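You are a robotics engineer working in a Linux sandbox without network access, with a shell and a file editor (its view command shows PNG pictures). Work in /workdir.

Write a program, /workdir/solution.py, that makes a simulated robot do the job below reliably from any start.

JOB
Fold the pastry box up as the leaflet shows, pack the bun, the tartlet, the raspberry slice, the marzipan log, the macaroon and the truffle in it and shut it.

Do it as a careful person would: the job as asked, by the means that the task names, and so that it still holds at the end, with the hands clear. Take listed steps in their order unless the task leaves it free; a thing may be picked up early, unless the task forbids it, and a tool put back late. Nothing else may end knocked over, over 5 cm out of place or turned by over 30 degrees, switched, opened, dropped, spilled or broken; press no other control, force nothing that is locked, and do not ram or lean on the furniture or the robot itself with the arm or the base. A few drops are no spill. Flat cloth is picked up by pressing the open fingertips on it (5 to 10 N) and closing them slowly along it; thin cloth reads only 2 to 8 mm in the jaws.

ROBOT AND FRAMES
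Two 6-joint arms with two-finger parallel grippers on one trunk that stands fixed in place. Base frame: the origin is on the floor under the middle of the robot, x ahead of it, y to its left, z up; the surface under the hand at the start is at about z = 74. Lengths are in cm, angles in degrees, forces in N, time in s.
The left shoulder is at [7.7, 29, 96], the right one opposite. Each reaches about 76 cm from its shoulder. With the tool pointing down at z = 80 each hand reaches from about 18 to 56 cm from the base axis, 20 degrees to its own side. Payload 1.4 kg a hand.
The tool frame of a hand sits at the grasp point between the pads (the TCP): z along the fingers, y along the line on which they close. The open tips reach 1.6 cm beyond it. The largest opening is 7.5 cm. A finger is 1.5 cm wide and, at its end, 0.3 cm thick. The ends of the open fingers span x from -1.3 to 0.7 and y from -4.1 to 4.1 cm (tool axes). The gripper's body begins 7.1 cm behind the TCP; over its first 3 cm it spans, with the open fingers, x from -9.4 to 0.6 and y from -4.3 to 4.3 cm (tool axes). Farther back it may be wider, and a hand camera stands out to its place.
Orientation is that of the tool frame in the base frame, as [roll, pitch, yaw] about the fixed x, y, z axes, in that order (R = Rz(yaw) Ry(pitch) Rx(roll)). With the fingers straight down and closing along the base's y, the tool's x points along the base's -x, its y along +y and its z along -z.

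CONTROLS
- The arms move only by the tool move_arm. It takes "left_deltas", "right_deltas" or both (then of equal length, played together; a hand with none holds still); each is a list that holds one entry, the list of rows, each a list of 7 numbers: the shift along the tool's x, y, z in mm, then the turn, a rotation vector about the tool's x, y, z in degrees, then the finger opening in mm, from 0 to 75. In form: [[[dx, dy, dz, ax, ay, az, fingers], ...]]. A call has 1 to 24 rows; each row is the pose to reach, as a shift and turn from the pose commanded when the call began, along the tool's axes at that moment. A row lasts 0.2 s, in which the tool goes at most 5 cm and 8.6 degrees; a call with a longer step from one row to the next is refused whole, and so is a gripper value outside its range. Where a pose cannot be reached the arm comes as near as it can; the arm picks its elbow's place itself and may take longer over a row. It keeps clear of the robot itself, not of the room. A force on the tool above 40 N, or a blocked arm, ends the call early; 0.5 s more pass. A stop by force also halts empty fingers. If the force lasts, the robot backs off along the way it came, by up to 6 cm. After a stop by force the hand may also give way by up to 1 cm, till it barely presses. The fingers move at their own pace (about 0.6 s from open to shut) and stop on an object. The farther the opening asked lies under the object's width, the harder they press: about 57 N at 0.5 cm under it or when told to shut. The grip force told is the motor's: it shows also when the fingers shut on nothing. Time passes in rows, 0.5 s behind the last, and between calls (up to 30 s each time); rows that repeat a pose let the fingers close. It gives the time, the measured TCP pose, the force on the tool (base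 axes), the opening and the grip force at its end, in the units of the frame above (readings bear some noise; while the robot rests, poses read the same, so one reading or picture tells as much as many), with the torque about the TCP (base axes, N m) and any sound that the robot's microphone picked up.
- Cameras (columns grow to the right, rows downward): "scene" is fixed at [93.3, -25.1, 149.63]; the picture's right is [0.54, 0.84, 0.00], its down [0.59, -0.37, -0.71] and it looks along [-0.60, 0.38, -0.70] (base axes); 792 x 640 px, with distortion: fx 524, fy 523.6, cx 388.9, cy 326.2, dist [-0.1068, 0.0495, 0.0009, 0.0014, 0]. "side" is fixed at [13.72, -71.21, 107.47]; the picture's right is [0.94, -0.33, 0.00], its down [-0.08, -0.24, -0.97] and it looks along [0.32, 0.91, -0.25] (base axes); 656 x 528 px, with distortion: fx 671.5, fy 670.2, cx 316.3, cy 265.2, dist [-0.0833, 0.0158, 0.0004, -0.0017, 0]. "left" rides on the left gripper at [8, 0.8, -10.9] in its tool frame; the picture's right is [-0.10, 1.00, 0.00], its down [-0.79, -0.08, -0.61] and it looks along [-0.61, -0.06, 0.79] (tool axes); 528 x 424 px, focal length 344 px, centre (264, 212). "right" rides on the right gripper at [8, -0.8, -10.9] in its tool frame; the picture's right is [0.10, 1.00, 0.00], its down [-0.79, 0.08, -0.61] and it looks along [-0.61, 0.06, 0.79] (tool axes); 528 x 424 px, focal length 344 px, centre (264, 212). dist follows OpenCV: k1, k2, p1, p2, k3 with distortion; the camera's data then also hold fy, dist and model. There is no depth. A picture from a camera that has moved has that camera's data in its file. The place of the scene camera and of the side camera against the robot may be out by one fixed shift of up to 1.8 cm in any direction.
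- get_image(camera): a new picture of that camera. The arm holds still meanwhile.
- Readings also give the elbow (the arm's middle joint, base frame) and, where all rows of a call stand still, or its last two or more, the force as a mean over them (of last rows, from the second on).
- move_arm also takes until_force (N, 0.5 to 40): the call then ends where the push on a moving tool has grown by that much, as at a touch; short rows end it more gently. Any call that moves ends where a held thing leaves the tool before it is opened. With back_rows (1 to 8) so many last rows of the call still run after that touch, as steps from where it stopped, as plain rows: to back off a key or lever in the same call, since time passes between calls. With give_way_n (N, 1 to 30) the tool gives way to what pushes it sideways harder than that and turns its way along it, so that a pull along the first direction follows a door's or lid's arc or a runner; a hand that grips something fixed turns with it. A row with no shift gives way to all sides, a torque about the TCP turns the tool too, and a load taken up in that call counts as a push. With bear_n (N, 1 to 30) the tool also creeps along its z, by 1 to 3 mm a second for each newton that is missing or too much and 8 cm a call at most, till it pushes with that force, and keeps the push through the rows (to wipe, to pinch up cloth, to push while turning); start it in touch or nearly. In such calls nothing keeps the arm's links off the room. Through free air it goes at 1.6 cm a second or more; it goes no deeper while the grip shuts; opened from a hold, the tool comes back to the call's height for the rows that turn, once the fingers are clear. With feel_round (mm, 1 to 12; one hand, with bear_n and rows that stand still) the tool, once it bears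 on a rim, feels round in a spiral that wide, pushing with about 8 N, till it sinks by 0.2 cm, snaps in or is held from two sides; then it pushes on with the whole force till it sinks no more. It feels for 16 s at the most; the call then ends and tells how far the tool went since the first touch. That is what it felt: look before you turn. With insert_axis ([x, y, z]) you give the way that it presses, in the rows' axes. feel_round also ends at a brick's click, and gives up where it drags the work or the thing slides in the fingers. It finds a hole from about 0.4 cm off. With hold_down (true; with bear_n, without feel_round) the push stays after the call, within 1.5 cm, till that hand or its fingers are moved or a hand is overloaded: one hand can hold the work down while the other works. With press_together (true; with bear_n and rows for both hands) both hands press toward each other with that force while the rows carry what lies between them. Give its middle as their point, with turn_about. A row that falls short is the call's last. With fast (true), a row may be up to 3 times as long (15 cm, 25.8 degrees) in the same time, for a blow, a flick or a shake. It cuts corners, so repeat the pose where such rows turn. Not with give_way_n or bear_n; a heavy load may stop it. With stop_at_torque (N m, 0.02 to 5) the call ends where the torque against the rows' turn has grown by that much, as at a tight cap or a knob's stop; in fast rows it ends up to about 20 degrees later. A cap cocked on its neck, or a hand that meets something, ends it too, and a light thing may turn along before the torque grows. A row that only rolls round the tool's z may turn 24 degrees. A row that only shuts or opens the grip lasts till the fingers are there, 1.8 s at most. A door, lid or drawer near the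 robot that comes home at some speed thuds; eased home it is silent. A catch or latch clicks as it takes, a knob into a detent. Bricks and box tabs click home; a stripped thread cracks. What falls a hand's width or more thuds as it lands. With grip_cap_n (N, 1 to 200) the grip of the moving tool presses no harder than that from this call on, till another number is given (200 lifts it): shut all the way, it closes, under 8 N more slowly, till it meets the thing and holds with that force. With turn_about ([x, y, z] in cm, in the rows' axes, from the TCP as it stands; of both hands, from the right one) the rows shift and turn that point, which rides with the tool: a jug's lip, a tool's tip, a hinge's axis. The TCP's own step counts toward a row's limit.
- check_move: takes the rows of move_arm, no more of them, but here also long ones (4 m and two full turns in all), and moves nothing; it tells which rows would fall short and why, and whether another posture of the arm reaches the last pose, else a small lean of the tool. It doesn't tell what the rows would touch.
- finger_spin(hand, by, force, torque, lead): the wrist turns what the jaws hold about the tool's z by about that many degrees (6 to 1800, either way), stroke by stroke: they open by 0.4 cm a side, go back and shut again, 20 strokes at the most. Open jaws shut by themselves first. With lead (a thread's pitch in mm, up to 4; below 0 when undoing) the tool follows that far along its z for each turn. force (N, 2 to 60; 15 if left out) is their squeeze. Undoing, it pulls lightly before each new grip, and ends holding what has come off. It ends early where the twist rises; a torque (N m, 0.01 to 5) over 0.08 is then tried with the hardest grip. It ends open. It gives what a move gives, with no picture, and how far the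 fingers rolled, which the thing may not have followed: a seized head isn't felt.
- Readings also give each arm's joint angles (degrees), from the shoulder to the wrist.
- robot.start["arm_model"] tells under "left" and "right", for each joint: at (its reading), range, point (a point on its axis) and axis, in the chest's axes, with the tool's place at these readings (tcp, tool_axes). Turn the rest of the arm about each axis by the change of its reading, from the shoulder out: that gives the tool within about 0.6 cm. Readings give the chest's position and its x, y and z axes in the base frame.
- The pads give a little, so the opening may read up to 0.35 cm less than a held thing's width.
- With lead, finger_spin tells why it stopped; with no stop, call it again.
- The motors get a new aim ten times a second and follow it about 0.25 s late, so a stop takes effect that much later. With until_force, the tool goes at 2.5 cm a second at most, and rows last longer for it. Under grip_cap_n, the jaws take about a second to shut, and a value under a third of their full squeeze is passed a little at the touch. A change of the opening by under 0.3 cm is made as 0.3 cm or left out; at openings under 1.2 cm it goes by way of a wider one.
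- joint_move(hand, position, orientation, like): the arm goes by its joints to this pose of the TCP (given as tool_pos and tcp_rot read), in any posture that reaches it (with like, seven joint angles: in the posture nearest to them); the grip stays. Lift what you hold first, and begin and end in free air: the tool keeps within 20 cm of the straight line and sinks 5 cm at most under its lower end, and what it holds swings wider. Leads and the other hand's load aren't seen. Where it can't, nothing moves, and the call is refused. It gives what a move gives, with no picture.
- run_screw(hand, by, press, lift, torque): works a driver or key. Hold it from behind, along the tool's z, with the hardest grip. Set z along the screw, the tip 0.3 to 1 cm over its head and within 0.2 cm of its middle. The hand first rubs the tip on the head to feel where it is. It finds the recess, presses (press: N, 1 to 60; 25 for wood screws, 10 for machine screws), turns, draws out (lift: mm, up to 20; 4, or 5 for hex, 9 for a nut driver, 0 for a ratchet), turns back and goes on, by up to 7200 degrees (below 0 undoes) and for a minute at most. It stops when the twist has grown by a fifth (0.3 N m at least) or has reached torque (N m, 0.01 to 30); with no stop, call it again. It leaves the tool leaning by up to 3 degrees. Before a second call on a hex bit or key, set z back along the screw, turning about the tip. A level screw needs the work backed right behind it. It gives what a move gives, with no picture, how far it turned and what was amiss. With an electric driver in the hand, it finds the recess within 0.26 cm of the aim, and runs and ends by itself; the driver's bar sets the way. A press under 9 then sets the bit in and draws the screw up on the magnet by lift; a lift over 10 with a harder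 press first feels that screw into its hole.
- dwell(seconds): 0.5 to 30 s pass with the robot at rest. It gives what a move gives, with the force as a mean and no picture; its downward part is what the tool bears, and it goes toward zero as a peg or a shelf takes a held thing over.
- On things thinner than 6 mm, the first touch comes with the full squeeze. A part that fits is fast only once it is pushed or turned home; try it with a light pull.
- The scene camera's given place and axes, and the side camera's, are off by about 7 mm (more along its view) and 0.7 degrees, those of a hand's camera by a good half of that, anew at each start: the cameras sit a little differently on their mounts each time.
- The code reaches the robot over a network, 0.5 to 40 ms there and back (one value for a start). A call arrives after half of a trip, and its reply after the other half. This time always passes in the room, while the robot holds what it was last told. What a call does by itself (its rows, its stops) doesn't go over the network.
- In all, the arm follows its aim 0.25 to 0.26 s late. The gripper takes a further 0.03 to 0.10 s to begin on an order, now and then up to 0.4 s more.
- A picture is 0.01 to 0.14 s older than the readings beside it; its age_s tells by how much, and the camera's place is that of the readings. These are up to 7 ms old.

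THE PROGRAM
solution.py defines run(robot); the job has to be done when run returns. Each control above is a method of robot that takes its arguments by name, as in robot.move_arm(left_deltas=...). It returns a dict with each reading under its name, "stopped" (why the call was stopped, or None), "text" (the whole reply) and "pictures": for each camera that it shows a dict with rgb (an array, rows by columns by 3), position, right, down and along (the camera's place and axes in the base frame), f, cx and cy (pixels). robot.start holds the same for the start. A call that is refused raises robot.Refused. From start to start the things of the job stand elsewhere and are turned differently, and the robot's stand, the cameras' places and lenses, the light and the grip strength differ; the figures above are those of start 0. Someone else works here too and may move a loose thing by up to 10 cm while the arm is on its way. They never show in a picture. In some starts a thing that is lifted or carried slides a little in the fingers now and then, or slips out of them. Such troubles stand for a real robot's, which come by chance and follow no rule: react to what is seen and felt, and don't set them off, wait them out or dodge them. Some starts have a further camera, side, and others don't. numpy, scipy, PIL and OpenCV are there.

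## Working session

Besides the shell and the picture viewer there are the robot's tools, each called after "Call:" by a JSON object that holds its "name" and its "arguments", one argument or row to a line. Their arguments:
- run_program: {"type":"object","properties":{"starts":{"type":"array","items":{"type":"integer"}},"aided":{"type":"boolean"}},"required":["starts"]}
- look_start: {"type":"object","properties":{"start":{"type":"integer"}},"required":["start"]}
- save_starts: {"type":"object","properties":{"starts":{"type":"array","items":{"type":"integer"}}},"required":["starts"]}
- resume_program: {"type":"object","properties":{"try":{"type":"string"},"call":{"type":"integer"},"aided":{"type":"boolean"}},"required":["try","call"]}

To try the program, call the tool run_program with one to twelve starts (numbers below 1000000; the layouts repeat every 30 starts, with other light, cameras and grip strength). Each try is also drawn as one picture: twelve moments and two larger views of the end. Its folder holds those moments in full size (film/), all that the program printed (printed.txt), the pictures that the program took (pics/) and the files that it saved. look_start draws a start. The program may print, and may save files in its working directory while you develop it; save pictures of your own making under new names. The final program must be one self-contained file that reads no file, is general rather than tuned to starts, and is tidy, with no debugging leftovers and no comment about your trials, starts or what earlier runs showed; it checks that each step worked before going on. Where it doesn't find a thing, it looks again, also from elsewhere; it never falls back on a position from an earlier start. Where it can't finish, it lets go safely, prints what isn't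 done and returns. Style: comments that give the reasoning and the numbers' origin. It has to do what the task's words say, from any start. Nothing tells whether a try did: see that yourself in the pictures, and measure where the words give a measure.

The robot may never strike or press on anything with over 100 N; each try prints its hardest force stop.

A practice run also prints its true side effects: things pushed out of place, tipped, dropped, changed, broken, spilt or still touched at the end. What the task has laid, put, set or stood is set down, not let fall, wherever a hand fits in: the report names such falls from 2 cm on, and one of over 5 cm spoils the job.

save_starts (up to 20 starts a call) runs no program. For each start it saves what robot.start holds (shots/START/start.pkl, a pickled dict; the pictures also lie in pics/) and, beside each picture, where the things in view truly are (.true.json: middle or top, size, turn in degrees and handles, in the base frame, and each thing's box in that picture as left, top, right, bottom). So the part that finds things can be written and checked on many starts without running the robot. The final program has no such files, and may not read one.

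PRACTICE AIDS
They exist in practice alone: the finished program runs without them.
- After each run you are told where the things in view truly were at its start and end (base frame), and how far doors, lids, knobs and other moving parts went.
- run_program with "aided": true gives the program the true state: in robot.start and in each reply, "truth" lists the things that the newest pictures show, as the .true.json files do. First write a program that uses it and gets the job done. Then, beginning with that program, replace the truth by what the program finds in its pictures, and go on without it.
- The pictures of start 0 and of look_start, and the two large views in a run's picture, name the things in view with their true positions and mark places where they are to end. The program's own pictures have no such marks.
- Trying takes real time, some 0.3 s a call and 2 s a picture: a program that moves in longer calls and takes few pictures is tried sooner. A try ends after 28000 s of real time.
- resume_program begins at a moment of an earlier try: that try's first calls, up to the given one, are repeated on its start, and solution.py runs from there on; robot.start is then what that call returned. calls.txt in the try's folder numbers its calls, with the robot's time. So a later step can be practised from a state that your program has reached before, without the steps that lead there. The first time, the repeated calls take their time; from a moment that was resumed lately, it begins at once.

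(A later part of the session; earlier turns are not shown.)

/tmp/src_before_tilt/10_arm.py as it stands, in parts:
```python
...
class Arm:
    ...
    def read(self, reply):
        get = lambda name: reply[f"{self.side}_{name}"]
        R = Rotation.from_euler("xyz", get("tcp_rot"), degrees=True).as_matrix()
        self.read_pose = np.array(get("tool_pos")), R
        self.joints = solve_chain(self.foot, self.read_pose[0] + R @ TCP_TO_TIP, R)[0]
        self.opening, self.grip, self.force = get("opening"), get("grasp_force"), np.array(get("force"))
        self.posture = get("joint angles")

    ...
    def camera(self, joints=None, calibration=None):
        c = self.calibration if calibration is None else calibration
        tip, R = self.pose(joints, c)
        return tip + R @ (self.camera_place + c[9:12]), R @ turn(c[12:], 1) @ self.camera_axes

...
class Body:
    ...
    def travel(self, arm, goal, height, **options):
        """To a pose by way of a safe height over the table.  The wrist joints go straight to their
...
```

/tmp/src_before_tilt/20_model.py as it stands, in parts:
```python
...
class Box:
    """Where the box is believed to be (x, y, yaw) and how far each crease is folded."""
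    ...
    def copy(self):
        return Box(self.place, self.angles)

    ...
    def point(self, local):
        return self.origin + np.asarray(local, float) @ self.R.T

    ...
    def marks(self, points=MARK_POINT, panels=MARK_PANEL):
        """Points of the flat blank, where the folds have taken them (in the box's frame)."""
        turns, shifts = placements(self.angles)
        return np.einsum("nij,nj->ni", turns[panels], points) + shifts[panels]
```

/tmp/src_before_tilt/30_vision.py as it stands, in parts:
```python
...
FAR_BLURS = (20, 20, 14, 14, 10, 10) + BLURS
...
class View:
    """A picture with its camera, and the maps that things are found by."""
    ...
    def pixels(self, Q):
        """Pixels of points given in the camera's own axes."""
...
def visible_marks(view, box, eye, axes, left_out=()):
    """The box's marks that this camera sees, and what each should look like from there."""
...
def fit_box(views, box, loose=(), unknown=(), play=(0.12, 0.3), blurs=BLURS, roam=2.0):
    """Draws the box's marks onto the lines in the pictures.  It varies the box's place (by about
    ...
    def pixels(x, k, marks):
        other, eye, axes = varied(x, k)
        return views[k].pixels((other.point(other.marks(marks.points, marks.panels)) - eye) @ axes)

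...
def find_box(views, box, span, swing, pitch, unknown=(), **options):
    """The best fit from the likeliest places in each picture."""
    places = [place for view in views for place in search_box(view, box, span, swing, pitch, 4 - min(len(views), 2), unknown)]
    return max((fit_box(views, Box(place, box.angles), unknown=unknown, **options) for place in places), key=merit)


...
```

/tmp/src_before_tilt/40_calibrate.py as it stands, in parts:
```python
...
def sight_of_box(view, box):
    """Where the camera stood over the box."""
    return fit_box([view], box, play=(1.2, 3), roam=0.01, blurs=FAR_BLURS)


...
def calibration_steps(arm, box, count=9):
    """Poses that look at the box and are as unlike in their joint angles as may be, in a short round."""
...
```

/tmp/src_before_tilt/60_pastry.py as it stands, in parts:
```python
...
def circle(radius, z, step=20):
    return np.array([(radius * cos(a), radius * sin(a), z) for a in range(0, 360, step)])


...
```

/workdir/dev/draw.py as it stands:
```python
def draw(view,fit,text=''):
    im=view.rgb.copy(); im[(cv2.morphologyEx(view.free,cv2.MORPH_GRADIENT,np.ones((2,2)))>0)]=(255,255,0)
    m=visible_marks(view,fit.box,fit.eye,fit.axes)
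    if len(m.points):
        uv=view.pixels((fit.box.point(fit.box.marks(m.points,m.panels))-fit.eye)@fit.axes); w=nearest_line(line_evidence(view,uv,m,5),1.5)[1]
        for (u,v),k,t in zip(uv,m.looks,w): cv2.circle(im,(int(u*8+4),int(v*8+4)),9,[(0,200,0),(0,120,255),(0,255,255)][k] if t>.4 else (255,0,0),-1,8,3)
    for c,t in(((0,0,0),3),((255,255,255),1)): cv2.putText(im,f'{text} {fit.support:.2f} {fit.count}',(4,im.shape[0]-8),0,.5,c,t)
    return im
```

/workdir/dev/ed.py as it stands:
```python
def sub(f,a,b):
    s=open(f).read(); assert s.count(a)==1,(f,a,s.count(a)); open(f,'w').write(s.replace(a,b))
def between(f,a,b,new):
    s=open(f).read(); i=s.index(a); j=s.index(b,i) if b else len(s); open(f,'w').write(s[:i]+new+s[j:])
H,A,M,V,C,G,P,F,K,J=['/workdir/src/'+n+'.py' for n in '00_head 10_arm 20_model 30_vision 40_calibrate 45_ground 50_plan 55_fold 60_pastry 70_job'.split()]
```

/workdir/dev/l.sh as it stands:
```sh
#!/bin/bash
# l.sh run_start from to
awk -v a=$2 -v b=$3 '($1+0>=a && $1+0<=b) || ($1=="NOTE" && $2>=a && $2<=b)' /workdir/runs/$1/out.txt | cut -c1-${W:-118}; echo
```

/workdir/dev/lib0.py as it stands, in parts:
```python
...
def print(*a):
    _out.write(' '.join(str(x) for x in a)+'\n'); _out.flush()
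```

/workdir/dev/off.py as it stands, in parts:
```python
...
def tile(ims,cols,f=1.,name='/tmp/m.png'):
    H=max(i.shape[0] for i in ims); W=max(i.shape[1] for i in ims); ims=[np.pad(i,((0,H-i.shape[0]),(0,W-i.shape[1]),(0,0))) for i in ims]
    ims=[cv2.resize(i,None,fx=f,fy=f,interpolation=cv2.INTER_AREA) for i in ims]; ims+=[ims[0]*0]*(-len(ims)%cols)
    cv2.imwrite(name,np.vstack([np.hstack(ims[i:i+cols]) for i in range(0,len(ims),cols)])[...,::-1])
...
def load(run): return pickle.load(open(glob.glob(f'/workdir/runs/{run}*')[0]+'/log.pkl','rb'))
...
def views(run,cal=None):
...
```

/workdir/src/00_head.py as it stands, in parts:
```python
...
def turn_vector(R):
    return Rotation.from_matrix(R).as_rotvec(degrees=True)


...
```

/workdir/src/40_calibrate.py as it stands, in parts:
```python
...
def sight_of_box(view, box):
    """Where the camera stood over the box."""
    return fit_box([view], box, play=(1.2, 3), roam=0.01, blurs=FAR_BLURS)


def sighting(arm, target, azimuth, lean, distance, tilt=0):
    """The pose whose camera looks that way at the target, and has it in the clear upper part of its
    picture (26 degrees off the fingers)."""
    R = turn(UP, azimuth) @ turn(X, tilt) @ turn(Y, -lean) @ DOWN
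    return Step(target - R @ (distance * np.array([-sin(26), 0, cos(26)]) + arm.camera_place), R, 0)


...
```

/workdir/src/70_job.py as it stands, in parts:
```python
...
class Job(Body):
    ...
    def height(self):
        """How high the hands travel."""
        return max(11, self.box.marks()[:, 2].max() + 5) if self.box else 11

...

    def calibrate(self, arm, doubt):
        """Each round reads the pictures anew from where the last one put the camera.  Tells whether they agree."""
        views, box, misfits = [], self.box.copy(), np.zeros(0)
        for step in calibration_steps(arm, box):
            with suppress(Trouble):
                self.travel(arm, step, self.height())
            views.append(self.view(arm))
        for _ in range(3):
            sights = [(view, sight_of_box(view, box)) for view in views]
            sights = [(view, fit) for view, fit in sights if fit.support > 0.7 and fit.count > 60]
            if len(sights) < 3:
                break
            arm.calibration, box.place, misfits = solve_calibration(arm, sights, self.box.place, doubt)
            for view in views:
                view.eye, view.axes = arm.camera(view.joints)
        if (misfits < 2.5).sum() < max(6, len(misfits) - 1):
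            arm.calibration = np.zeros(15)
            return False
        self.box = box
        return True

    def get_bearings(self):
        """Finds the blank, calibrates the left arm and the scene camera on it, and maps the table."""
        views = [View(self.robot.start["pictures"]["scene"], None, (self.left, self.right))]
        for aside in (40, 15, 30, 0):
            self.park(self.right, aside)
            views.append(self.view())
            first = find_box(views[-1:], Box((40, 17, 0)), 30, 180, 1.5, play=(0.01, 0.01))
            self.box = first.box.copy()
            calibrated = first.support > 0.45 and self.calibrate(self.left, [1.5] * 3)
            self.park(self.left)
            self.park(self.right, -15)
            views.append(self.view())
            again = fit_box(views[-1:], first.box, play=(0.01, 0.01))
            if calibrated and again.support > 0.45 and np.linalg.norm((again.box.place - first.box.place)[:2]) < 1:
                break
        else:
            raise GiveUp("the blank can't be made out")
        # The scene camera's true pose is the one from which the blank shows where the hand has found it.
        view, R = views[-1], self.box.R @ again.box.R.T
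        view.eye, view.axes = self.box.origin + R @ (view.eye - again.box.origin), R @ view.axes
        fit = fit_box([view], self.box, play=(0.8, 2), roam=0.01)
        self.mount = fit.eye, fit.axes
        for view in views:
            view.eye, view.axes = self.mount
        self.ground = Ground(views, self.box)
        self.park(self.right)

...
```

```bash
cd /workdir; cat dev/off.py; cat > dev/t37.py <<'E'
# replay calibration sights: t37.py run arm from to
exec(open('/workdir/dev/off.py').read())
run,side,a,b=sys.argv[1],sys.argv[2],int(sys.argv[3]),int(sys.argv[4])
S={e[0]:e[4] for e in load(run)}; ims=[]
for n,c,v,t,arm in views(run):
    if c==side and a<=n<=b:
        box=Box(S[n]['place'],S[n]['angles']); f=sight_of_box(v,box)
        print(n,'%.2f %d'%(f.support,f.count),(f.eye-v.eye).round(1),turn_vector(f.axes@v.axes.T).round(1),v.joints.round())
        im=v.rgb.copy()
        for eye,axes,col in((v.eye,v.axes,(255,0,0)),(f.eye,f.axes,(0,255,255))):
            m=visible_marks(v,f.box,eye,axes); u=v.pixels((f.box.point(f.box.marks(m.points,m.panels))-eye)@axes)
            for p in u: cv2.circle(im,tuple(np.int32(p)),1,col,-1)
        ims.append(im)
tile(ims,3,0.8)
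E
python dev/t37.py 081_start40 right 189 211
```

```text
# offline: real modules + helpers
import sys,glob,json,pickle,time,os
exec(''.join(open(f).read() for f in sorted(glob.glob('/workdir/src/*.py'))))
np.set_printoptions(precision=2, suppress=True, linewidth=170)
if os.path.exists('/tmp/m.png'): os.remove('/tmp/m.png')
def start(s): return pickle.load(open(f'/workdir/shots/{s}/start.pkl','rb'))
def truths(s):
    T={}
    for f in glob.glob(f'/workdir/shots/{s}/pics/*.true.json'):
        for t in json.load(open(f))['things']: T[t['name']]=t
    return T
def tile(ims,cols,f=1.,name='/tmp/m.png'):
    H=max(i.shape[0] for i in ims); W=max(i.shape[1] for i in ims); ims=[np.pad(i,((0,H-i.shape[0]),(0,W-i.shape[1]),(0,0))) for i in ims]
    ims=[cv2.resize(i,None,fx=f,fy=f,interpolation=cv2.INTER_AREA) for i in ims]; ims+=[ims[0]*0]*(-len(ims)%cols)
    cv2.imwrite(name,np.vstack([np.hstack(ims[i:i+cols]) for i in range(0,len(ims),cols)])[...,::-1])
exec(open('/workdir/dev/draw.py').read())
def load(run): return pickle.load(open(glob.glob(f'/workdir/runs/{run}*')[0]+'/log.pkl','rb'))
def tbox(T):
    t=T['pastry box']; b=Box((*t['centre'][:2],t['yaw']))
    for n in NAMES[1:]: b.angles[n]=T.get('pastry box '+n,{}).get('now',0.)
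    return b
def views(run,cal=None):
    "yield n,camera,view,true box,arm"
    log=load(run); s=int(glob.glob(f'/workdir/runs/{run}*')[0].split('start')[-1])%30; st=start(s); A={h:Arm(h,st) for h in('left','right')}
    for n,name,k,rep,state,T in log:
        if name=='get_image':
            c=k['camera']; arm=A.get(c)
            if arm: arm.calibration=(state['cal'] if cal is None else log[cal][4]['cal'])[c=='right']
            if n==log[0][0]: continue
            yield n,c,View(rep['pictures'][c],arm,[a for a in A.values() if a is not arm]),(tbox(T) if 'pastry box' in T else None),arm
        elif 'left_tool_pos' in rep:
            for a in A.values(): a.read(rep)
195 0.68 229 [ 3.3 -0.8 -2.9] [-6.5  1.   0.9] [  67.   51.  -36.  -42.  -10. -110.]
197 0.31 258 [1.4 0.1 0.6] [-2.9  3.3  2.3] [ 51.  53. -23. -59.  21. -95.]
199 0.24 418 [-0.2 -0.1  0.8] [-3.8 -0.5  2.3] [ 47.  57. -42. -37.  29. -77.]
201 0.27 362 [-0.  -2.9 -1.9] [ 1.7 -2.4 -1.4] [ 55.  44. -21. -51.  13. -47.]
203 0.49 298 [ 1.4 -1.1 -1.2] [-4.  -4.1  0.6] [ 67.  43. -17. -53. -13.  44.]
205 0.32 371 [ 1.6 -2.9 -1.6] [ 1.8 -1.8 -1.2] [ 61.  50. -23. -56.  -1.  89.]
207 0.43 358 [-0.3 -0.6  0.8] [-5.9 -6.  -2.1] [ 50.  47. -24. -49.  16.  99.]
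209 0.37 211 [3.1 0.3 0.5] [-4.5  0.8  1.6] [ 66.  45.  -5. -74. -11. 111.]
211 0.37 217 [ 0.6 -0.6  1.1] [-2.6 -4.4  0.5] [ 68.  61. -43. -40. -17. 112.]
```

View /tmp/m.png

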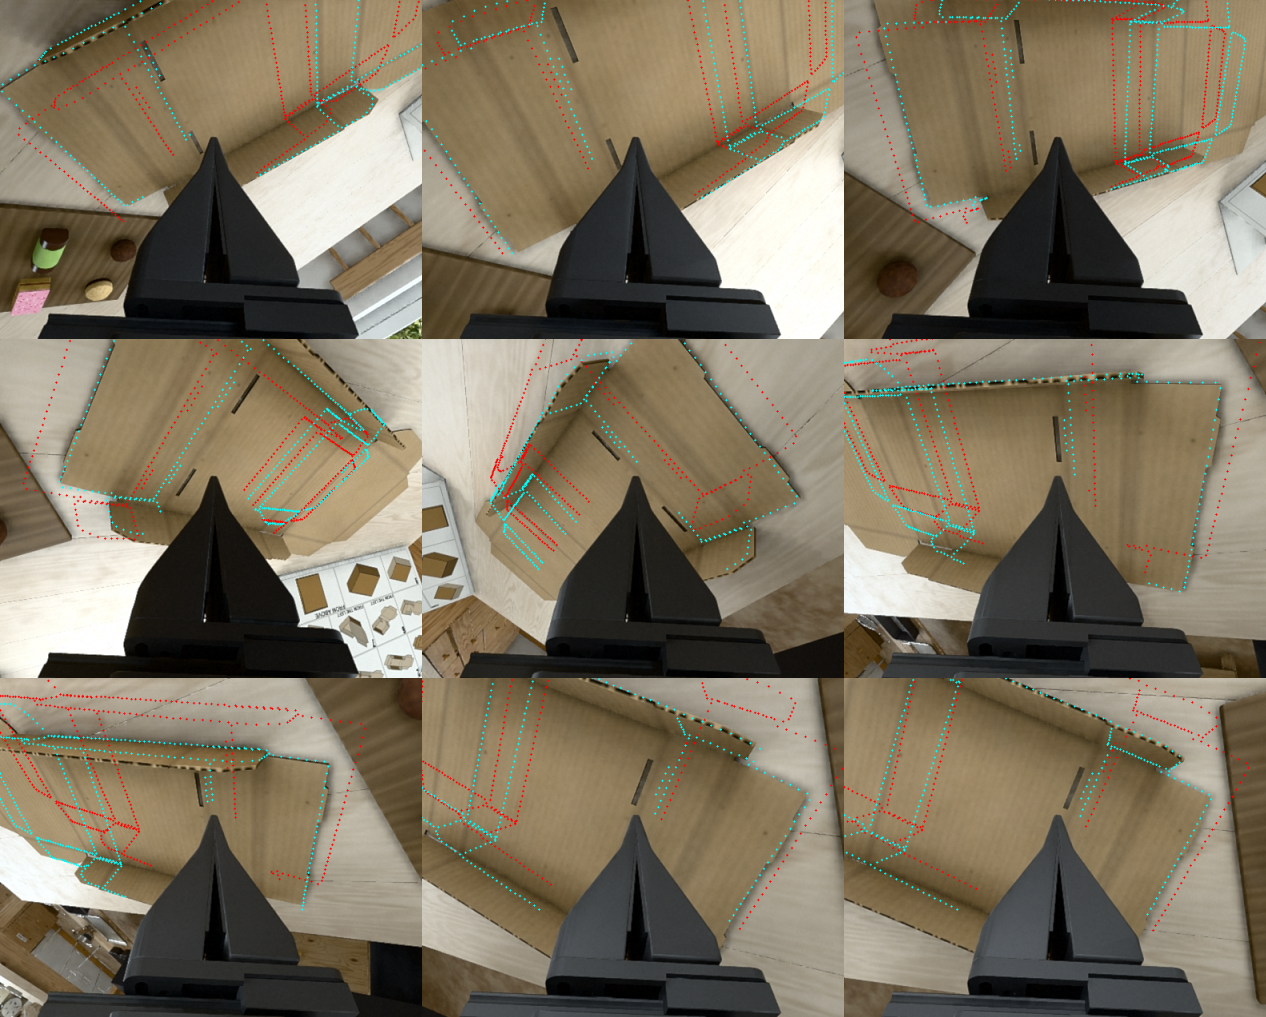

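```bash
cd /workdir; python - <<'E'
exec(open('/workdir/dev/off.py').read())
log=load('081_start40'); prev=None
for e in log:
    if e[4]:
        a={k:round(float(v)) for k,v in e[4]['angles'].items() if abs(v)>2}
        if a!=prev: print(e[0],a); prev=a
log=load('081_start33'); prev=None
print([e[4]['angles'] for e in log if e[0]==170])
E
grep -n "cal " runs/081_start*/out.txt | cut -c1-130
```

```text
3 {}
60 {'left side': 13}
80 {'left side': 24}
92 {'left side': 57}
113 {'right side': 12, 'left side': 57}
147 {'right side': 18, 'left side': 57}
162 {'right side': 57, 'left side': 57}
177 {'right side': 83, 'left side': 57}
190 {'right side': 83, 'left side': 80}
[{'base': 0.0, 'front wall': 0.0, 'wall top': 0.0, 'inner wall': 0.0, 'back wall': 0.0, 'lid': 0.0, 'lid flap': 0.0, 'right side': np.float64(82.55708140299278), 'right front ear': 0.0, 'right back ear': 0.0, 'right lid wing': 0.0, 'left side': np.float64(82.59341998355832), 'left front ear': 0.0, 'left back ear': 0.0, 'left lid wing': 0.0}]
runs/081_start33/out.txt:14:>> 21 cal left True [ 0.1 -0.4  1.5 -0.5 -1.3  2.8  1.   1.3  0.2]
runs/081_start33/out.txt:162:>> 178 cal right True [-0.6 -0.   0.1 -0.6 -0.7  1.9 -0.5  1.2 -0.1]
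runs/081_start33/out.txt:163:== MARK rcal 178
runs/081_start38/out.txt:15:>> 22 cal left True [-0.  -0.4  1.3 -1.6 -1.3 -0.9  0.7 -0.6  0.4]
runs/081_start38/out.txt:181:>> 189 cal right True [-0.6  0.4 -0.1  3.8 -1.6  3.4  1.4 -0.1 -0.2]
runs/081_start38/out.txt:182:== MARK rcal 189
runs/081_start39/out.txt:15:>> 22 cal left True [-0.1 -0.7  0.5  1.6  2.5 -5.   0.1 -0.7 -0.3]
runs/081_start39/out.txt:165:>> 180 cal right True [ 0.4  0.2  0.2  0.6 -2.8  2.4 -0.4  0.8 -0.1]
runs/081_start39/out.txt:166:== MARK rcal 180
runs/081_start40/out.txt:14:>> 21 cal left True [-0.1  0.   0.7 -4.2  2.6 -0.3 -0.2 -0.1  0.4]
runs/081_start40/out.txt:193:>> 211 cal right False [0. 0. 0. 0. 0. 0. 0. 0. 0.]
runs/081_start40/out.txt:211:>> 238 cal right False [0. 0. 0. 0. 0. 0. 0. 0. 0.]
runs/081_start40/out.txt:229:>> 265 cal right False [0. 0. 0. 0. 0. 0. 0. 0. 0.]
runs/081_start41/out.txt:14:>> 21 cal left True [-0.1  0.2  0.9  1.6  2.2  2.1 -0.2  0.5  0.2]
runs/081_start41/out.txt:175:>> 189 cal right True [-0.1  0.3  0.1  3.   0.2 -1.1  0.1  0.5 -0.1]
runs/081_start41/out.txt:176:== MARK rcal 189
runs/081_start42/out.txt:14:>> 21 cal left True [-0.  -0.1  0.9 -0.6 -1.6  0.2 -0.4 -1.4  0.2]
runs/081_start42/out.txt:209:>> 220 cal right True [-0.6  0.3  0.1 -0.2 -1.6  1.9 -1.5 -1.2 -0.1]
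runs/081_start42/out.txt:210:== MARK rcal 220
runs/081_start43/out.txt:14:>> 21 cal left True [ 0.   0.   0.5  3.7 -0.7 -2.7  1.6 -0.8 -0.1]
runs/081_start43/out.txt:257:>> 273 cal right True [-0.4  0.  -0.2  3.5 -2.5  0.7  0.1 -0.1 -0.2]
runs/081_start43/out.txt:258:== MARK rcal 273
runs/081_start44/out.txt:14:>> 21 cal left True [ 0.1 -0.7  1.4 -4.9 -1.5 -1.7 -0.9 -0.2  0.3]
runs/081_start44/out.txt:197:>> 213 cal right True [-0.7  0.2  0.4 -2.5 -0.7  1.  -1.2 -0.3  0.3]
runs/081_start44/out.txt:198:== MARK rcal 213
runs/081_start48/out.txt:14:>> 21 cal left True [ 0.  -0.   1.1 -0.5  0.5 -1.2  0.5 -0.5  0.1]
runs/081_start48/out.txt:197:>> 210 cal right True [-0.7  0.1  0.3 -0.5 -0.7  1.6 -0.4  0.1 -0. ]
runs/081_start48/out.txt:198:== MARK rcal 210
runs/081_start53/out.txt:14:>> 21 cal left True [-0.1 -0.5  1.4 -2.   1.5 -3.5  0.1 -1.9  0.4]
runs/081_start53/out.txt:249:>> 259 cal right True [-0.3  0.2  0.1 -2.7 -1.1 -0.2 -1.4 -1.1  0. ]
runs/081_start53/out.txt:250:== MARK rcal 259
runs/081_start54/out.txt:13:>> 20 cal left True [ 0.1 -0.9  0.6 -0.9  1.4  0.8 -0.1  0.7 -0.3]
runs/081_start54/out.txt:212:>> 224 cal right True [-0.1  0.3  0.  -0.7 -0.2  4.1 -0.4  0.8  0.1]
runs/081_start54/out.txt:213:== MARK rcal 224
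runs/081_start56/out.txt:14:>> 21 cal left True [ 0.  -0.4  1.1 -0.9  1.  -2.2  0.3 -1.1  0.3]
runs/081_start56/out.txt:224:>> 233 cal right True [-1.1 -0.1  0.3 -2.   1.9  0.8 -1.2 -0.9 -0.2]
runs/081_start56/out.txt:225:== MARK rcal 233
```

```bash
cd /workdir; python - <<'E'
exec(open('dev/ed.py').read())
sub(C,'''    """Where the camera stood over the box."""
    return fit_box([view], box, play=(1.2, 3), roam=0.01, blurs=FAR_BLURS)
''','''    """Where the camera stood over the box.  Before the calibration the box may show up to 5 cm from
    where it is expected, which is more than a fit feels its way over."""
    options = dict(play=(1.2, 3), roam=0.01, blurs=FAR_BLURS)
    fit = fit_box([view], box, **options)
    return fit if fit.support > 0.75 else max(fit, find_box([view], box, 5.6, 8.4, 0.7, **options), key=merit)
''')
E
time python dev/t37.py 081_start40 right 189 265
```

```text
195 0.91 225 [ 0.6  1.  -3.3] [-7.2  0.5  2.3] [  67.   51.  -36.  -42.  -10. -110.]
197 0.31 258 [1.4 0.1 0.6] [-2.9  3.3  2.3] [ 51.  53. -23. -59.  21. -95.]
199 0.26 389 [-1.2  0.5 -0.9] [-1.7 -1.6 -0.8] [ 47.  57. -42. -37.  29. -77.]
201 0.83 375 [-0.5  3.9 -1.3] [-6.9  2.4 -2.3] [ 55.  44. -21. -51.  13. -47.]
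203 0.83 294 [ 1.7  2.9 -0.8] [-7.4  0.6 -0.4] [ 67.  43. -17. -53. -13.  44.]
205 0.63 280 [ 2.8  4.1 -1.2] [-7.2 -0.6  7.7] [ 61.  50. -23. -56.  -1.  89.]
207 0.90 316 [-1.7  1.5 -1.8] [-6.7  2.1 -4.6] [ 50.  47. -24. -49.  16.  99.]
209 0.37 211 [3.1 0.3 0.5] [-4.5  0.8  1.6] [ 66.  45.  -5. -74. -11. 111.]
211 0.37 217 [ 0.6 -0.6  1.1] [-2.6 -4.4  0.5] [ 68.  61. -43. -40. -17. 112.]
222 0.93 218 [ 0.1  0.5 -3.2] [-7.1  0.3  6.5] [  66.   51.  -35.  -42.  -10. -109.]
224 0.30 249 [ 2.7 -0.1 -0. ] [-0.3  4.5 -1. ] [ 50.  53. -23. -60.  21. -95.]
226 0.25 391 [-0.6  0.8 -0.8] [-2.1 -1.7 -1.1] [ 47.  56. -41. -38.  29. -77.]
228 0.82 373 [-0.5  3.9 -1.2] [-6.9  2.4 -2.4] [ 55.  45. -21. -51.  13. -47.]
230 0.84 294 [ 1.6  2.8 -0.8] [-7.4  0.6 -0.5] [ 67.  43. -16. -54. -13.  44.]
232 0.56 275 [ 2.6  4.  -1.2] [-7.2 -0.9  7.7] [ 61.  50. -23. -55.  -1.  89.]
234 0.91 320 [-1.7  1.4 -1.7] [-6.8  2.  -4.7] [ 50.  48. -24. -49.  16.  99.]
236 0.37 209 [3.  0.3 0.4] [-4.5  1.   1.6] [ 66.  45.  -5. -74. -11. 112.]
238 0.39 211 [-2.5 -0.9 -0.1] [ 1.1 -4.6 -6.9] [ 68.  61. -44. -39. -17. 112.]
249 0.91 221 [ 0.6  1.  -3.2] [-7.1  0.5  2.2] [  67.   50.  -34.  -42.  -10. -109.]
251 0.33 248 [ 2.3  0.  -0.1] [ 0.1  4.3 -3. ] [ 50.  53. -23. -60.  21. -95.]
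253 0.27 391 [-0.6  0.9  0.2] [-2.8 -0.3  4.7] [ 47.  56. -41. -38.  29. -77.]
255 0.65 373 [-0.3  3.8 -1.2] [-6.8  2.9 -2.4] [ 55.  45. -21. -51.  12. -47.]
257 0.85 294 [ 1.6  2.8 -0.8] [-7.4  0.7 -0.6] [ 67.  43. -16. -54. -13.  44.]
259 0.44 348 [-0.2 -0.5 -2.3] [ 0.8 -0.2 -0.8] [ 61.  51. -24. -55.  -1.  89.]
261 0.92 315 [ 0.8  3.8 -1.9] [-6.6  1.5  3.6] [ 51.  48. -25. -49.  16.  98.]
263 0.38 205 [3.1 0.3 0.5] [-4.5  1.   1.6] [ 66.  45.  -5. -74. -11. 111.]
265 0.36 218 [ 0.7 -1.   1. ] [-2.  -4.2  0.4] [ 68.  60. -43. -40. -17. 112.]
real	0m32.345s
user	0m31.237s
sys	0m0.152s
```

```bash
cd /workdir; python - <<'E'
exec(open('dev/ed.py').read())
sub(C,'''def sighting(arm,''','''def calibrate_from(arm, views, box, doubt):
    """Each round reads the pictures anew from where the last one put the camera, so one that is read right
    leads to the others.  Gives the box as they show it, or None if they don't agree."""
    seen, misfits = box.copy(), np.zeros(0)
    for _ in range(4):
        sights = [(view, sight_of_box(view, seen)) for view in views]
        sights = [(view, fit) for view, fit in sights if fit.support > 0.7 and fit.count > 60]
        if not sights:
            break
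        arm.calibration, seen.place, misfits = solve_calibration(arm, sights, box.place, doubt)
        for view in views:
            view.eye, view.axes = arm.camera(view.joints)
    if (misfits < 2.5).sum() >= max(6, len(misfits) - 1):
        return seen
    arm.calibration = np.zeros(15)


def sighting(arm,''')
between(J,'''    def calibrate(self, arm, doubt):''','''    def get_bearings(self):''','''    def calibrate(self, arm, doubt):
        views = []
        for step in calibration_steps(arm, self.box):
            with suppress(Trouble):
                self.travel(arm, step, self.height())
            views.append(self.view(arm))
        box = calibrate_from(arm, views, self.box, doubt)
        self.box = box or self.box
        return box is not None

''')
E
cat > dev/t38.py <<'E'
# replay calibrations: t38.py run arm from to
exec(open('/workdir/dev/off.py').read())
_s=solve_calibration
def solve_calibration(arm,s,*a):
    o=_s(arm,s,*a); print('  ',len(s),o[2].round(1),o[0][:9].round(1)); return o
run_,side=sys.argv[1],sys.argv[2]
S={e[0]:e[4] for e in load(run_)}
for lo,hi in np.array(sys.argv[3:],int).reshape(-1,2):
    vs=[]
    for n,c,v,t,arm in views(run_):
        if c==side and lo<=n<=hi: vs.append(v); box=Box(S[n]['place'],S[n]['angles']); A_=arm; cal=arm.calibration
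    A_.calibration=cal; t0=time.time(); b=calibrate_from(A_,vs,box,[.01]*3 if side=='right' else [1.5]*3); print(b and b.place,'%.0fs'%(time.time()-t0))
E
python dev/t38.py 081_start40 right 189 211 219 238 246 265;  python dev/t38.py 081_start44 left 3 21
```

```text
   4 [0.7 0.7 0.6 0.7] [-0.4  0.6  0.7  5.5 -2.1  1.1  3.   1.3 -0.4]
   9 [0.9 1.2 0.7 0.6 0.8 0.9 0.7 0.4 0.8] [-0.4  0.6  0.3  5.8 -1.9  1.2  2.9  1.2 -0.2]
   9 [0.9 1.2 0.7 0.6 0.8 0.8 0.7 0.4 0.8] [-0.4  0.6  0.3  5.8 -1.9  1.2  2.9  1.2 -0.2]
   9 [0.9 1.2 0.7 0.6 0.8 0.8 0.7 0.4 0.8] [-0.4  0.6  0.3  5.8 -1.9  1.2  2.9  1.2 -0.2]
[ 39.07  29.61 -17.41] 18s
   4 [0.6 0.8 1.  0.8] [-0.3  0.6  0.6  5.5 -2.1  1.   3.   1.3 -0.5]
   9 [1.  0.9 0.5 0.8 0.9 0.9 0.7 0.4 1.1] [-0.4  0.7  0.3  5.8 -2.   1.1  2.9  1.2 -0.4]
   9 [1.  1.  0.5 0.8 0.9 0.9 0.7 0.4 1.1] [-0.4  0.7  0.3  5.9 -2.   1.1  2.9  1.2 -0.4]
   9 [1.  1.  0.5 0.8 0.9 0.9 0.7 0.4 1.1] [-0.4  0.7  0.3  5.9 -2.   1.1  2.9  1.2 -0.4]
[ 39.08  29.52 -17.53] 18s
   3 [0.5 0.6 0.6] [-0.4  0.5  0.5  5.7 -2.1  1.1  2.8  1.2 -0.4]
   9 [0.9 1.  0.6 0.7 0.8 1.  0.5 0.5 0.7] [-0.4  0.7  0.4  5.8 -2.   1.1  2.9  1.1 -0.3]
   9 [0.9 1.  0.6 0.7 0.8 1.  0.5 0.5 0.7] [-0.4  0.7  0.4  5.8 -2.   1.1  2.9  1.1 -0.3]
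   9 [0.9 1.  0.6 0.7 0.8 1.  0.5 0.5 0.7] [-0.4  0.7  0.4  5.8 -2.   1.1  2.9  1.1 -0.3]
[ 39.08  29.52 -17.53] 18s
   9 [1.2 0.7 0.9 0.8 0.7 0.6 0.9 0.8 0.5] [ 0.1 -0.6  1.4 -4.9 -1.5 -1.7 -0.9 -0.2  0.4]
   9 [1.2 0.7 0.9 0.9 0.7 0.7 0.9 0.8 0.5] [ 0.1 -0.7  1.4 -4.9 -1.5 -1.7 -0.9 -0.2  0.3]
   9 [1.2 0.7 0.9 0.9 0.7 0.7 0.9 0.8 0.5] [ 0.1 -0.7  1.4 -4.9 -1.5 -1.7 -0.9 -0.2  0.3]
   9 [1.2 0.7 0.9 0.9 0.7 0.7 0.9 0.8 0.5] [ 0.1 -0.7  1.4 -4.9 -1.5 -1.7 -0.9 -0.2  0.3]
[ 41.54  24.24 -86.25] 11s
```

```bash
cd /workdir; cat src/65_pack.py; cat > dev/t39.py <<'E'
# box_has_stayed replay: t39.py run...
exec(open('/workdir/dev/off.py').read())
for run_ in sys.argv[1:]:
    log=load(run_); S={e[0]:e[4] for e in log}; M=pickle.load(open(f'/workdir/runs/{run_}/marks.pkl','rb')); mount=pickle.loads(M['back'][1])['extra']['mount']; o=[]
    for n,c,v,t,arm in views(run_):
        if M['back'][0]<n<M['pack'][0] and c=='scene':
            v=View(v.picture,None,[],mount) if 0 else v
            free=v.free; v.eye,v.axes=mount
            box=Box(S[n]['place'],S[n]['angles']); f=fit_box([v],box,play=(.01,.01)); o.append('%d s%.2f n%d %s'%(n,f.support,f.count,(f.box.place-box.place).round(1)))
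    print(run_,'; '.join(o))
E
python dev/t39.py 081_start44 081_start38 081_start33 081_start48
```

```text
# ----------------------------------------------------------------------------------------- packing

GENTLE_GRIP = 3.5                # half of what dents a pastry, and ten times its weight
EMPTY = 1                        # fingers that read less than this hold no pastry
HOVER = 4.7                      # from here the camera sees a pastry whole, ahead of the fingers
OVER_BOARD, OVER_WALL = 4.3, 6.3  # how high a pastry's foot is carried: 1.3 cm over the others, and over the rim


def grip_step(place, heading, lean, opening, up=0):
    """The fingertips just over a pastry's foot; friction keeps them 0.3 cm higher.  The hand leans outward,
    which adds to its reach and lifts the fingers' slanted edge clear of the walls."""
    R = turn(UP, heading) @ turn(Y, -lean) @ DOWN
    return Step(place[:3] + (0.75 + up) * UP + R @ [0.15, 0, 0.45], R, opening)


def clearance(arm, step, points):
    """How far the points stay from the wedge of the fingers and from the camera."""
    local = (points - step.tip) @ step.R
    x, y, z = local.T
    wedge = np.max([z, x - 0.7, (1.28 * z - 0.6 - x) / 1.62, -9.4 - x, (abs(y) + 0.36 * z - step.opening / 2 - 0.3) / 1.06, abs(y) - 5], 0)
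    return min(wedge.min(), np.linalg.norm(local - arm.camera_place, axis=1).min() - 3)


def slot_of(name):
    return np.array([*PASTRIES[name].slot, HALF_CARD, 90])


def put_need(arm, box, name):
    """The headings and leans in which a hand has room to let go of a pastry in its slot.  The wedge
    is drawn a little large, and a light touch only nudges the box."""
    earlier = list(PASTRIES)[:list(PASTRIES).index(name)]
    points = np.concatenate([box.marks()] + [points_of(other, slot_of(other)) for other in earlier])
    ways = {(90 + off, lean): grip_step(slot_of(name), 90 + off, lean, PASTRIES[name].width + 0.5)
            for off in ((0, -10, 10) if name in LONG else (0, -12, 12, -24, 24)) for lean in (28, 34, 22, 38, 16, 10)}
    room = {way: clearance(arm, step, points) for way, step in ways.items()}
    return Need(arm, {way: [step, hovering(step)] for way, step in ways.items() if room[way] > min(max(room.values()), 0.1) - 0.5})


def pack_needs(job):
    """The back row is the hardest to reach."""
    return [put_need(job.right, job.box, name) for name, pastry in PASTRIES.items() if pastry.slot[1] > 0]


def choose_grip(job, name, place):
    """How well a pastry can be had (below 0 it can't), and the headings and leans to take it and to put
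    it in.  It swivels in the soft grip as it lands, so the two leans may differ; and closing fingers
    turn a long one straight, so they may be set a little askew."""
    arm, box = job.right, job.box
    points = np.concatenate([box.point(box.marks())] + [points_of(*item) for item in job.pastries.items() if item[0] != name])
    ease = lambda *steps: min(min(arm.margin(step.tip, step.R) for step in steps) / 4, 1)
    puts = {way: ease(*map(box.step, steps)) - abs(way[0] - 90) / 200 - abs(way[1] - 26) / 300
            for way, steps in put_need(arm, box, name).ways.items()}
    options = []
    for heading, askew in grid((place[3], place[3] + 180), range(-24, 25, 8)) if name in LONG else grid(range(0, 360, 10), [0]):
        for lean in range(-26, 43, 4):
            step, hover = (grip_step(place, heading + askew, lean, PASTRIES[name].width + 2.2, up) for up in (0, HOVER))
            worth = ease(step, hover)
            if worth > -1:
                worth = min(worth, clearance(arm, step, points) + 0.4) - abs(askew) / 80 - abs(arm.joints_for(step.tip, step.R)[0][5]) / 2000
                put = max(puts, key=lambda way: puts[way] - abs(way[1] - lean) / 90)
                options.append((worth + puts[put] - abs(put[1] - lean) / 90, worth, (heading + askew, lean), put))
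    return max(options)[1:] if options else (-1, None, None)


def pick_up(job, name, way):
    """A last picture from just over the pastry takes out what the calibration leaves.  Gives its place."""
    arm, width, place = job.right, PASTRIES[name].width, job.pastries[name]
    hover = grip_step(place, *way, 7.5, HOVER)
    job.travel(arm, hover, job.height(), grip_cap_n=FREE_GRIP)
    job.settle(arm, hover)
    view = job.view(arm)
    found = find_pastries(view, place, 2.5, job.box, 0.7 * SURE).get(name)
    if found is None or abs(sin(found[3] - place[3])) > 0.5:
        raise Trouble(f"the {name} has been moved")
    # The view is slanted, so along it an error in the hand's height shows as a shift: half of that is believed.
    shift, ahead = at_level(view, found, place[2])[:3] - place[:3], turn(UP, way[0])[:, 0]
    shift -= np.clip(shift @ ahead / 2, -0.6, 0.6) * ahead
    place = np.r_[place[:3] + shift, found[3]]
    at = lambda opening, up=0: grip_step(place, *way, opening, up)
    wide = min(width + 2.2 + (5.4 * abs(sin(way[0] - place[3])) if name in LONG else 0), 7.5)
    job.move(arm, [at(wide, HOVER), at(wide, 2.5)], 0.4)
    job.settle(arm, at(wide, 2.5))
    job.move(arm, [at(wide)], 0.2)
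    job.move(arm, [at(0)], grip_cap_n=GENTLE_GRIP)
    if not width - 1.7 < arm.opening < width + 0.9:       # the pads and the pastry give by up to 1.1 cm
        job.move(arm, [at(wide)] * 4 + [at(wide, HOVER)], 0.3)
        raise Trouble(f"the fingers missed the {name}")
    return place


def carry(job, goal):
    """To over the goal, no higher than need be."""
    arm, steps = job.right, []
    (tip, R), end = arm.pose(), arm.joints_for(goal.tip, goal.R)[0]
    count = int(max(abs(end - arm.joints).max() / 4, np.linalg.norm(goal.tip - tip) / 2)) + 1
    for share in np.linspace(0, 1, count + 1):
        p, R = arm.pose(arm.joints + share * (end - arm.joints))
        near = np.linalg.norm((p - job.box.origin)[:2]) < 19
        steps.append(Step(np.r_[p[:2], TABLE + 0.4 + (OVER_WALL if near else OVER_BOARD)], R, 0))
    over = goal._replace(tip=np.r_[goal.tip[:2], steps[-1].tip[2]])
    job.move(arm, steps + [over] * 2, 0.6, carrying=True)
    job.settle(arm, over)
    if arm.opening < EMPTY:
        raise Trouble("the pastry has slipped out")


def set_down(job, name, place, way):
    """Shutting the fingers again over it tells whether it has stayed down."""
    arm, at = job.right, lambda opening, up: grip_step(place, *way, opening, up)
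    for spare in (0.5, 1.2, 2):
        wide = max(PASTRIES[name].width, arm.opening) + spare
        job.move(arm, [at(0, 1.7), at(0, -0.1)], 0.25, carrying=True)
        job.move(arm, [at(wide, -0.1)] * 4)
        job.move(arm, [at(wide, 2.5), at(wide, OVER_WALL)], 0.25)
        job.move(arm, [at(0, OVER_WALL)])
        if arm.opening < EMPTY:
            break
    job.pastries[name] = place


081_start44 694 s0.64 n125 [0.  0.5 0.8]; 706 s0.77 n73 [-0.6  0.1 -1.4]; 724 s0.72 n82 [-0.1  0.4  0.4]; 766 s0.73 n109 [-0.2  0.4  0. ]; 809 s0.67 n103 [-0.6  0.5 -0.8]; 852 s0.74 n116 [-0.5  0.4 -0.8]; 895 s0.65 n116 [-0.4  0.6 -0.5]
081_start38 676 s0.83 n29 [-0.5  0.2 -0.7]; 687 s0.91 n32 [-0.5  0.1 -1. ]; 705 s0.87 n31 [-0.5  0.1 -0.9]; 756 s0.83 n29 [-0.5  0.2 -0.9]; 800 s0.84 n31 [-0.6  0.1 -0.9]; 819 s0.90 n30 [-0.6  0.1 -0.9]; 837 s0.81 n32 [-0.3  0.2 -0.5]
081_start33 631 s0.93 n333 [-0.3  0.1  0.5]; 644 s0.92 n251 [-0.3  0.1  0.8]; 662 s0.92 n278 [-0.3  0.1  0.7]; 681 s0.93 n238 [-0.3  0.1  0.7]; 701 s0.89 n234 [-0.3  0.1  0.6]; 709 s0.92 n333 [-0.3  0.1  0.5]; 721 s0.95 n201 [-0.3  0.1  0.7]; 739 s0.92 n238 [0.2 0.1 1.1]
081_start48 658 s0.93 n380 [-0.  -0.1  0.2]; 670 s0.90 n296 [-0.  -0.2  0.3]; 689 s0.89 n289 [-0.  -0.2  0.4]; 708 s0.92 n260 [ 0.  -0.2  0.5]; 727 s0.89 n274 [-0.  -0.2  0.4]; 746 s0.82 n245 [ 0.  -0.2  0.1]; 763 s0.91 n218 [ 0.3 -0.2  0.8]
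```

```bash
cd /workdir; W=150 bash dev/l.sh 081_start39 653 664; W=150 bash dev/l.sh 081_start43 842 855; W=150 bash dev/l.sh 081_start53 811 826; python - <<'E'
import pickle
for r,a,b,nm in(('081_start39',653,666,'bun'),('081_start43',842,857,'bun'),('081_start53',811,828,'tartlet')):
    log=pickle.load(open(f'/workdir/runs/{r}/log.pkl','rb')); p=None
    for e in log:
        if a<=e[0]<=b:
            t=e[5][nm]; s=(t['centre'],t['foot_top_z'],t['tilt'])
            if s!=p: print(e[0],s); p=s
E
```

```text
654 r -4.1,-33.3,5.84 z17,14 o7.50 g0 f2,1,2
656 r -4.1,-33.4,3.57 z17,13 o7.21 g0 f-0,0,2
657 r -4.0,-33.4,1.00 z17,13 o7.21 g0 f-1,0,-1
658 r -4.1,-33.3,0.88 z17,13 o4.40 g4 f0,0,1
   NOTE 659 stopped in row 8 (right hand): the held thing left the tool; the commanded pose is now the measured one
659 r 0.3,-25.6,4.52 z14,17 o1.46 g0 f-1,-0,0
660 r -4.2,-33.2,4.48 z17,13 o0.00 g6 f2,2,-1
661 r -5.7,-34.4,11.83 z16,13 o0.00 g6 f-1,1,-2
662 r -5.7,-34.4,22.58 z16,13 o0.00 g6 f-2,-1,-4
663 r -5.8,-34.5,22.69 z16,13 o0.00 g6 f1,-2,1
664 r -6.0,-34.6,18.81 z-8,-13 o7.48 g0 f-2,-0,0

843 r 16.1,-43.3,6.01 z22,0 o7.50 g0 f2,1,2
844 r 16.1,-43.2,5.53 z22,0 o7.50 g0 f1,-0,-1
846 r 16.3,-43.4,3.93 z22,0 o7.19 g0 f-0,-0,1
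847 r 16.0,-43.4,3.57 z22,-0 o7.19 g0 f-2,1,0
848 r 16.3,-43.4,1.38 z22,0 o7.19 g0 f0,-0,2
849 r 16.1,-43.3,1.15 z22,0 o4.40 g4 f-1,-0,1
   NOTE 850 stopped in row 5 (right hand): the held thing left the tool; the commanded pose is now the measured one
850 r 16.8,-38.8,4.69 z22,3 o1.47 g0 f-7,-2,-0
851 r 16.0,-43.2,4.42 z22,0 o0.00 g0 f6,1,-1
852 r 14.0,-43.2,11.64 z21,0 o0.00 g0 f-2,-1,-3
853 r 13.9,-43.2,22.58 z22,0 o0.00 g0 f-5,-0,-4
854 r 14.0,-43.2,22.95 z22,0 o0.00 g0 f-3,1,-1
855 r 15.9,-45.3,19.13 z4,-14 o7.48 g0 f2,1,2

812 r 9.8,-29.8,5.97 z20,8 o7.49 g0 f4,2,-0
813 r 9.8,-29.8,5.55 z20,8 o7.49 g0 f1,-1,-0
815 r 9.7,-29.7,3.64 z21,8 o7.19 g0 f-2,-2,2
816 r 9.6,-29.6,1.19 z21,8 o7.19 g0 f1,1,1
817 r 9.5,-29.7,0.94 z20,8 o4.76 g4 f1,0,0
   NOTE 818 stopped in row 11 (right hand): the held thing left the tool; the commanded pose is now the measured one
818 r 5.0,-14.9,6.69 z12,18 o2.31 g0 f5,6,-0
819 r 9.5,-29.4,4.42 z20,8 o0.00 g8 f3,2,-1
820 r 9.6,-29.5,4.55 z20,8 o0.00 g10 f0,0,1
821 r 7.7,-30.2,11.76 z20,8 o0.00 g10 f-2,-1,-3
822 r 7.6,-30.0,22.26 z19,8 o0.00 g9 f-2,-2,-4
823 r 7.7,-30.1,22.34 z19,8 o0.00 g9 f-1,1,-2
824 r 10.2,-31.7,19.31 z8,-12 o7.46 g0 f1,-1,3
826 r 7.9,-21.8,19.18 z11,-10 o7.46 g0 f2,2,2

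653 ([32.1, -15.8, 75.8], [74.8, 76.8], 0)
658 ([32.2, -15.8, 75.8], [74.8, 76.8], 0)
659 ([34.5, -12.0, 75.8], [74.8, 76.8], 0)
842 ([53.2, -25.6, 75.8], [74.8, 76.8], 0)
850 ([53.2, -25.0, 75.8], [74.8, 76.8], 0)
811 ([42.6, -12.6, 75.6], [74.8, 76.4], 0)
817 ([42.7, -12.9, 75.6], [74.8, 76.4], 0)
818 ([40.4, -2.7, 75.6], [74.8, 76.4], 0)
```

```bash
cd /workdir; ls; wc -l src/*.py; ls runs | tail -20
```

```text
cals
dev
looks
out.txt
pics
runs
shots
solution.py
src
start0
    73 src/00_head.py
   268 src/10_arm.py
   146 src/20_model.py
   262 src/30_vision.py
    86 src/40_calibrate.py
    66 src/45_ground.py
    80 src/50_plan.py
   488 src/55_fold.py
   166 src/60_pastry.py
   120 src/65_pack.py
   457 src/70_job.py
    26 src/80_run.py
  2238 total
076_start44
076_start48
076_start54
076_start56
077_start41
078_start41
079_start41
080_start41
081_start33
081_start38
081_start39
081_start40
081_start41
081_start42
081_start43
081_start44
081_start48
081_start53
081_start54
081_start56
```

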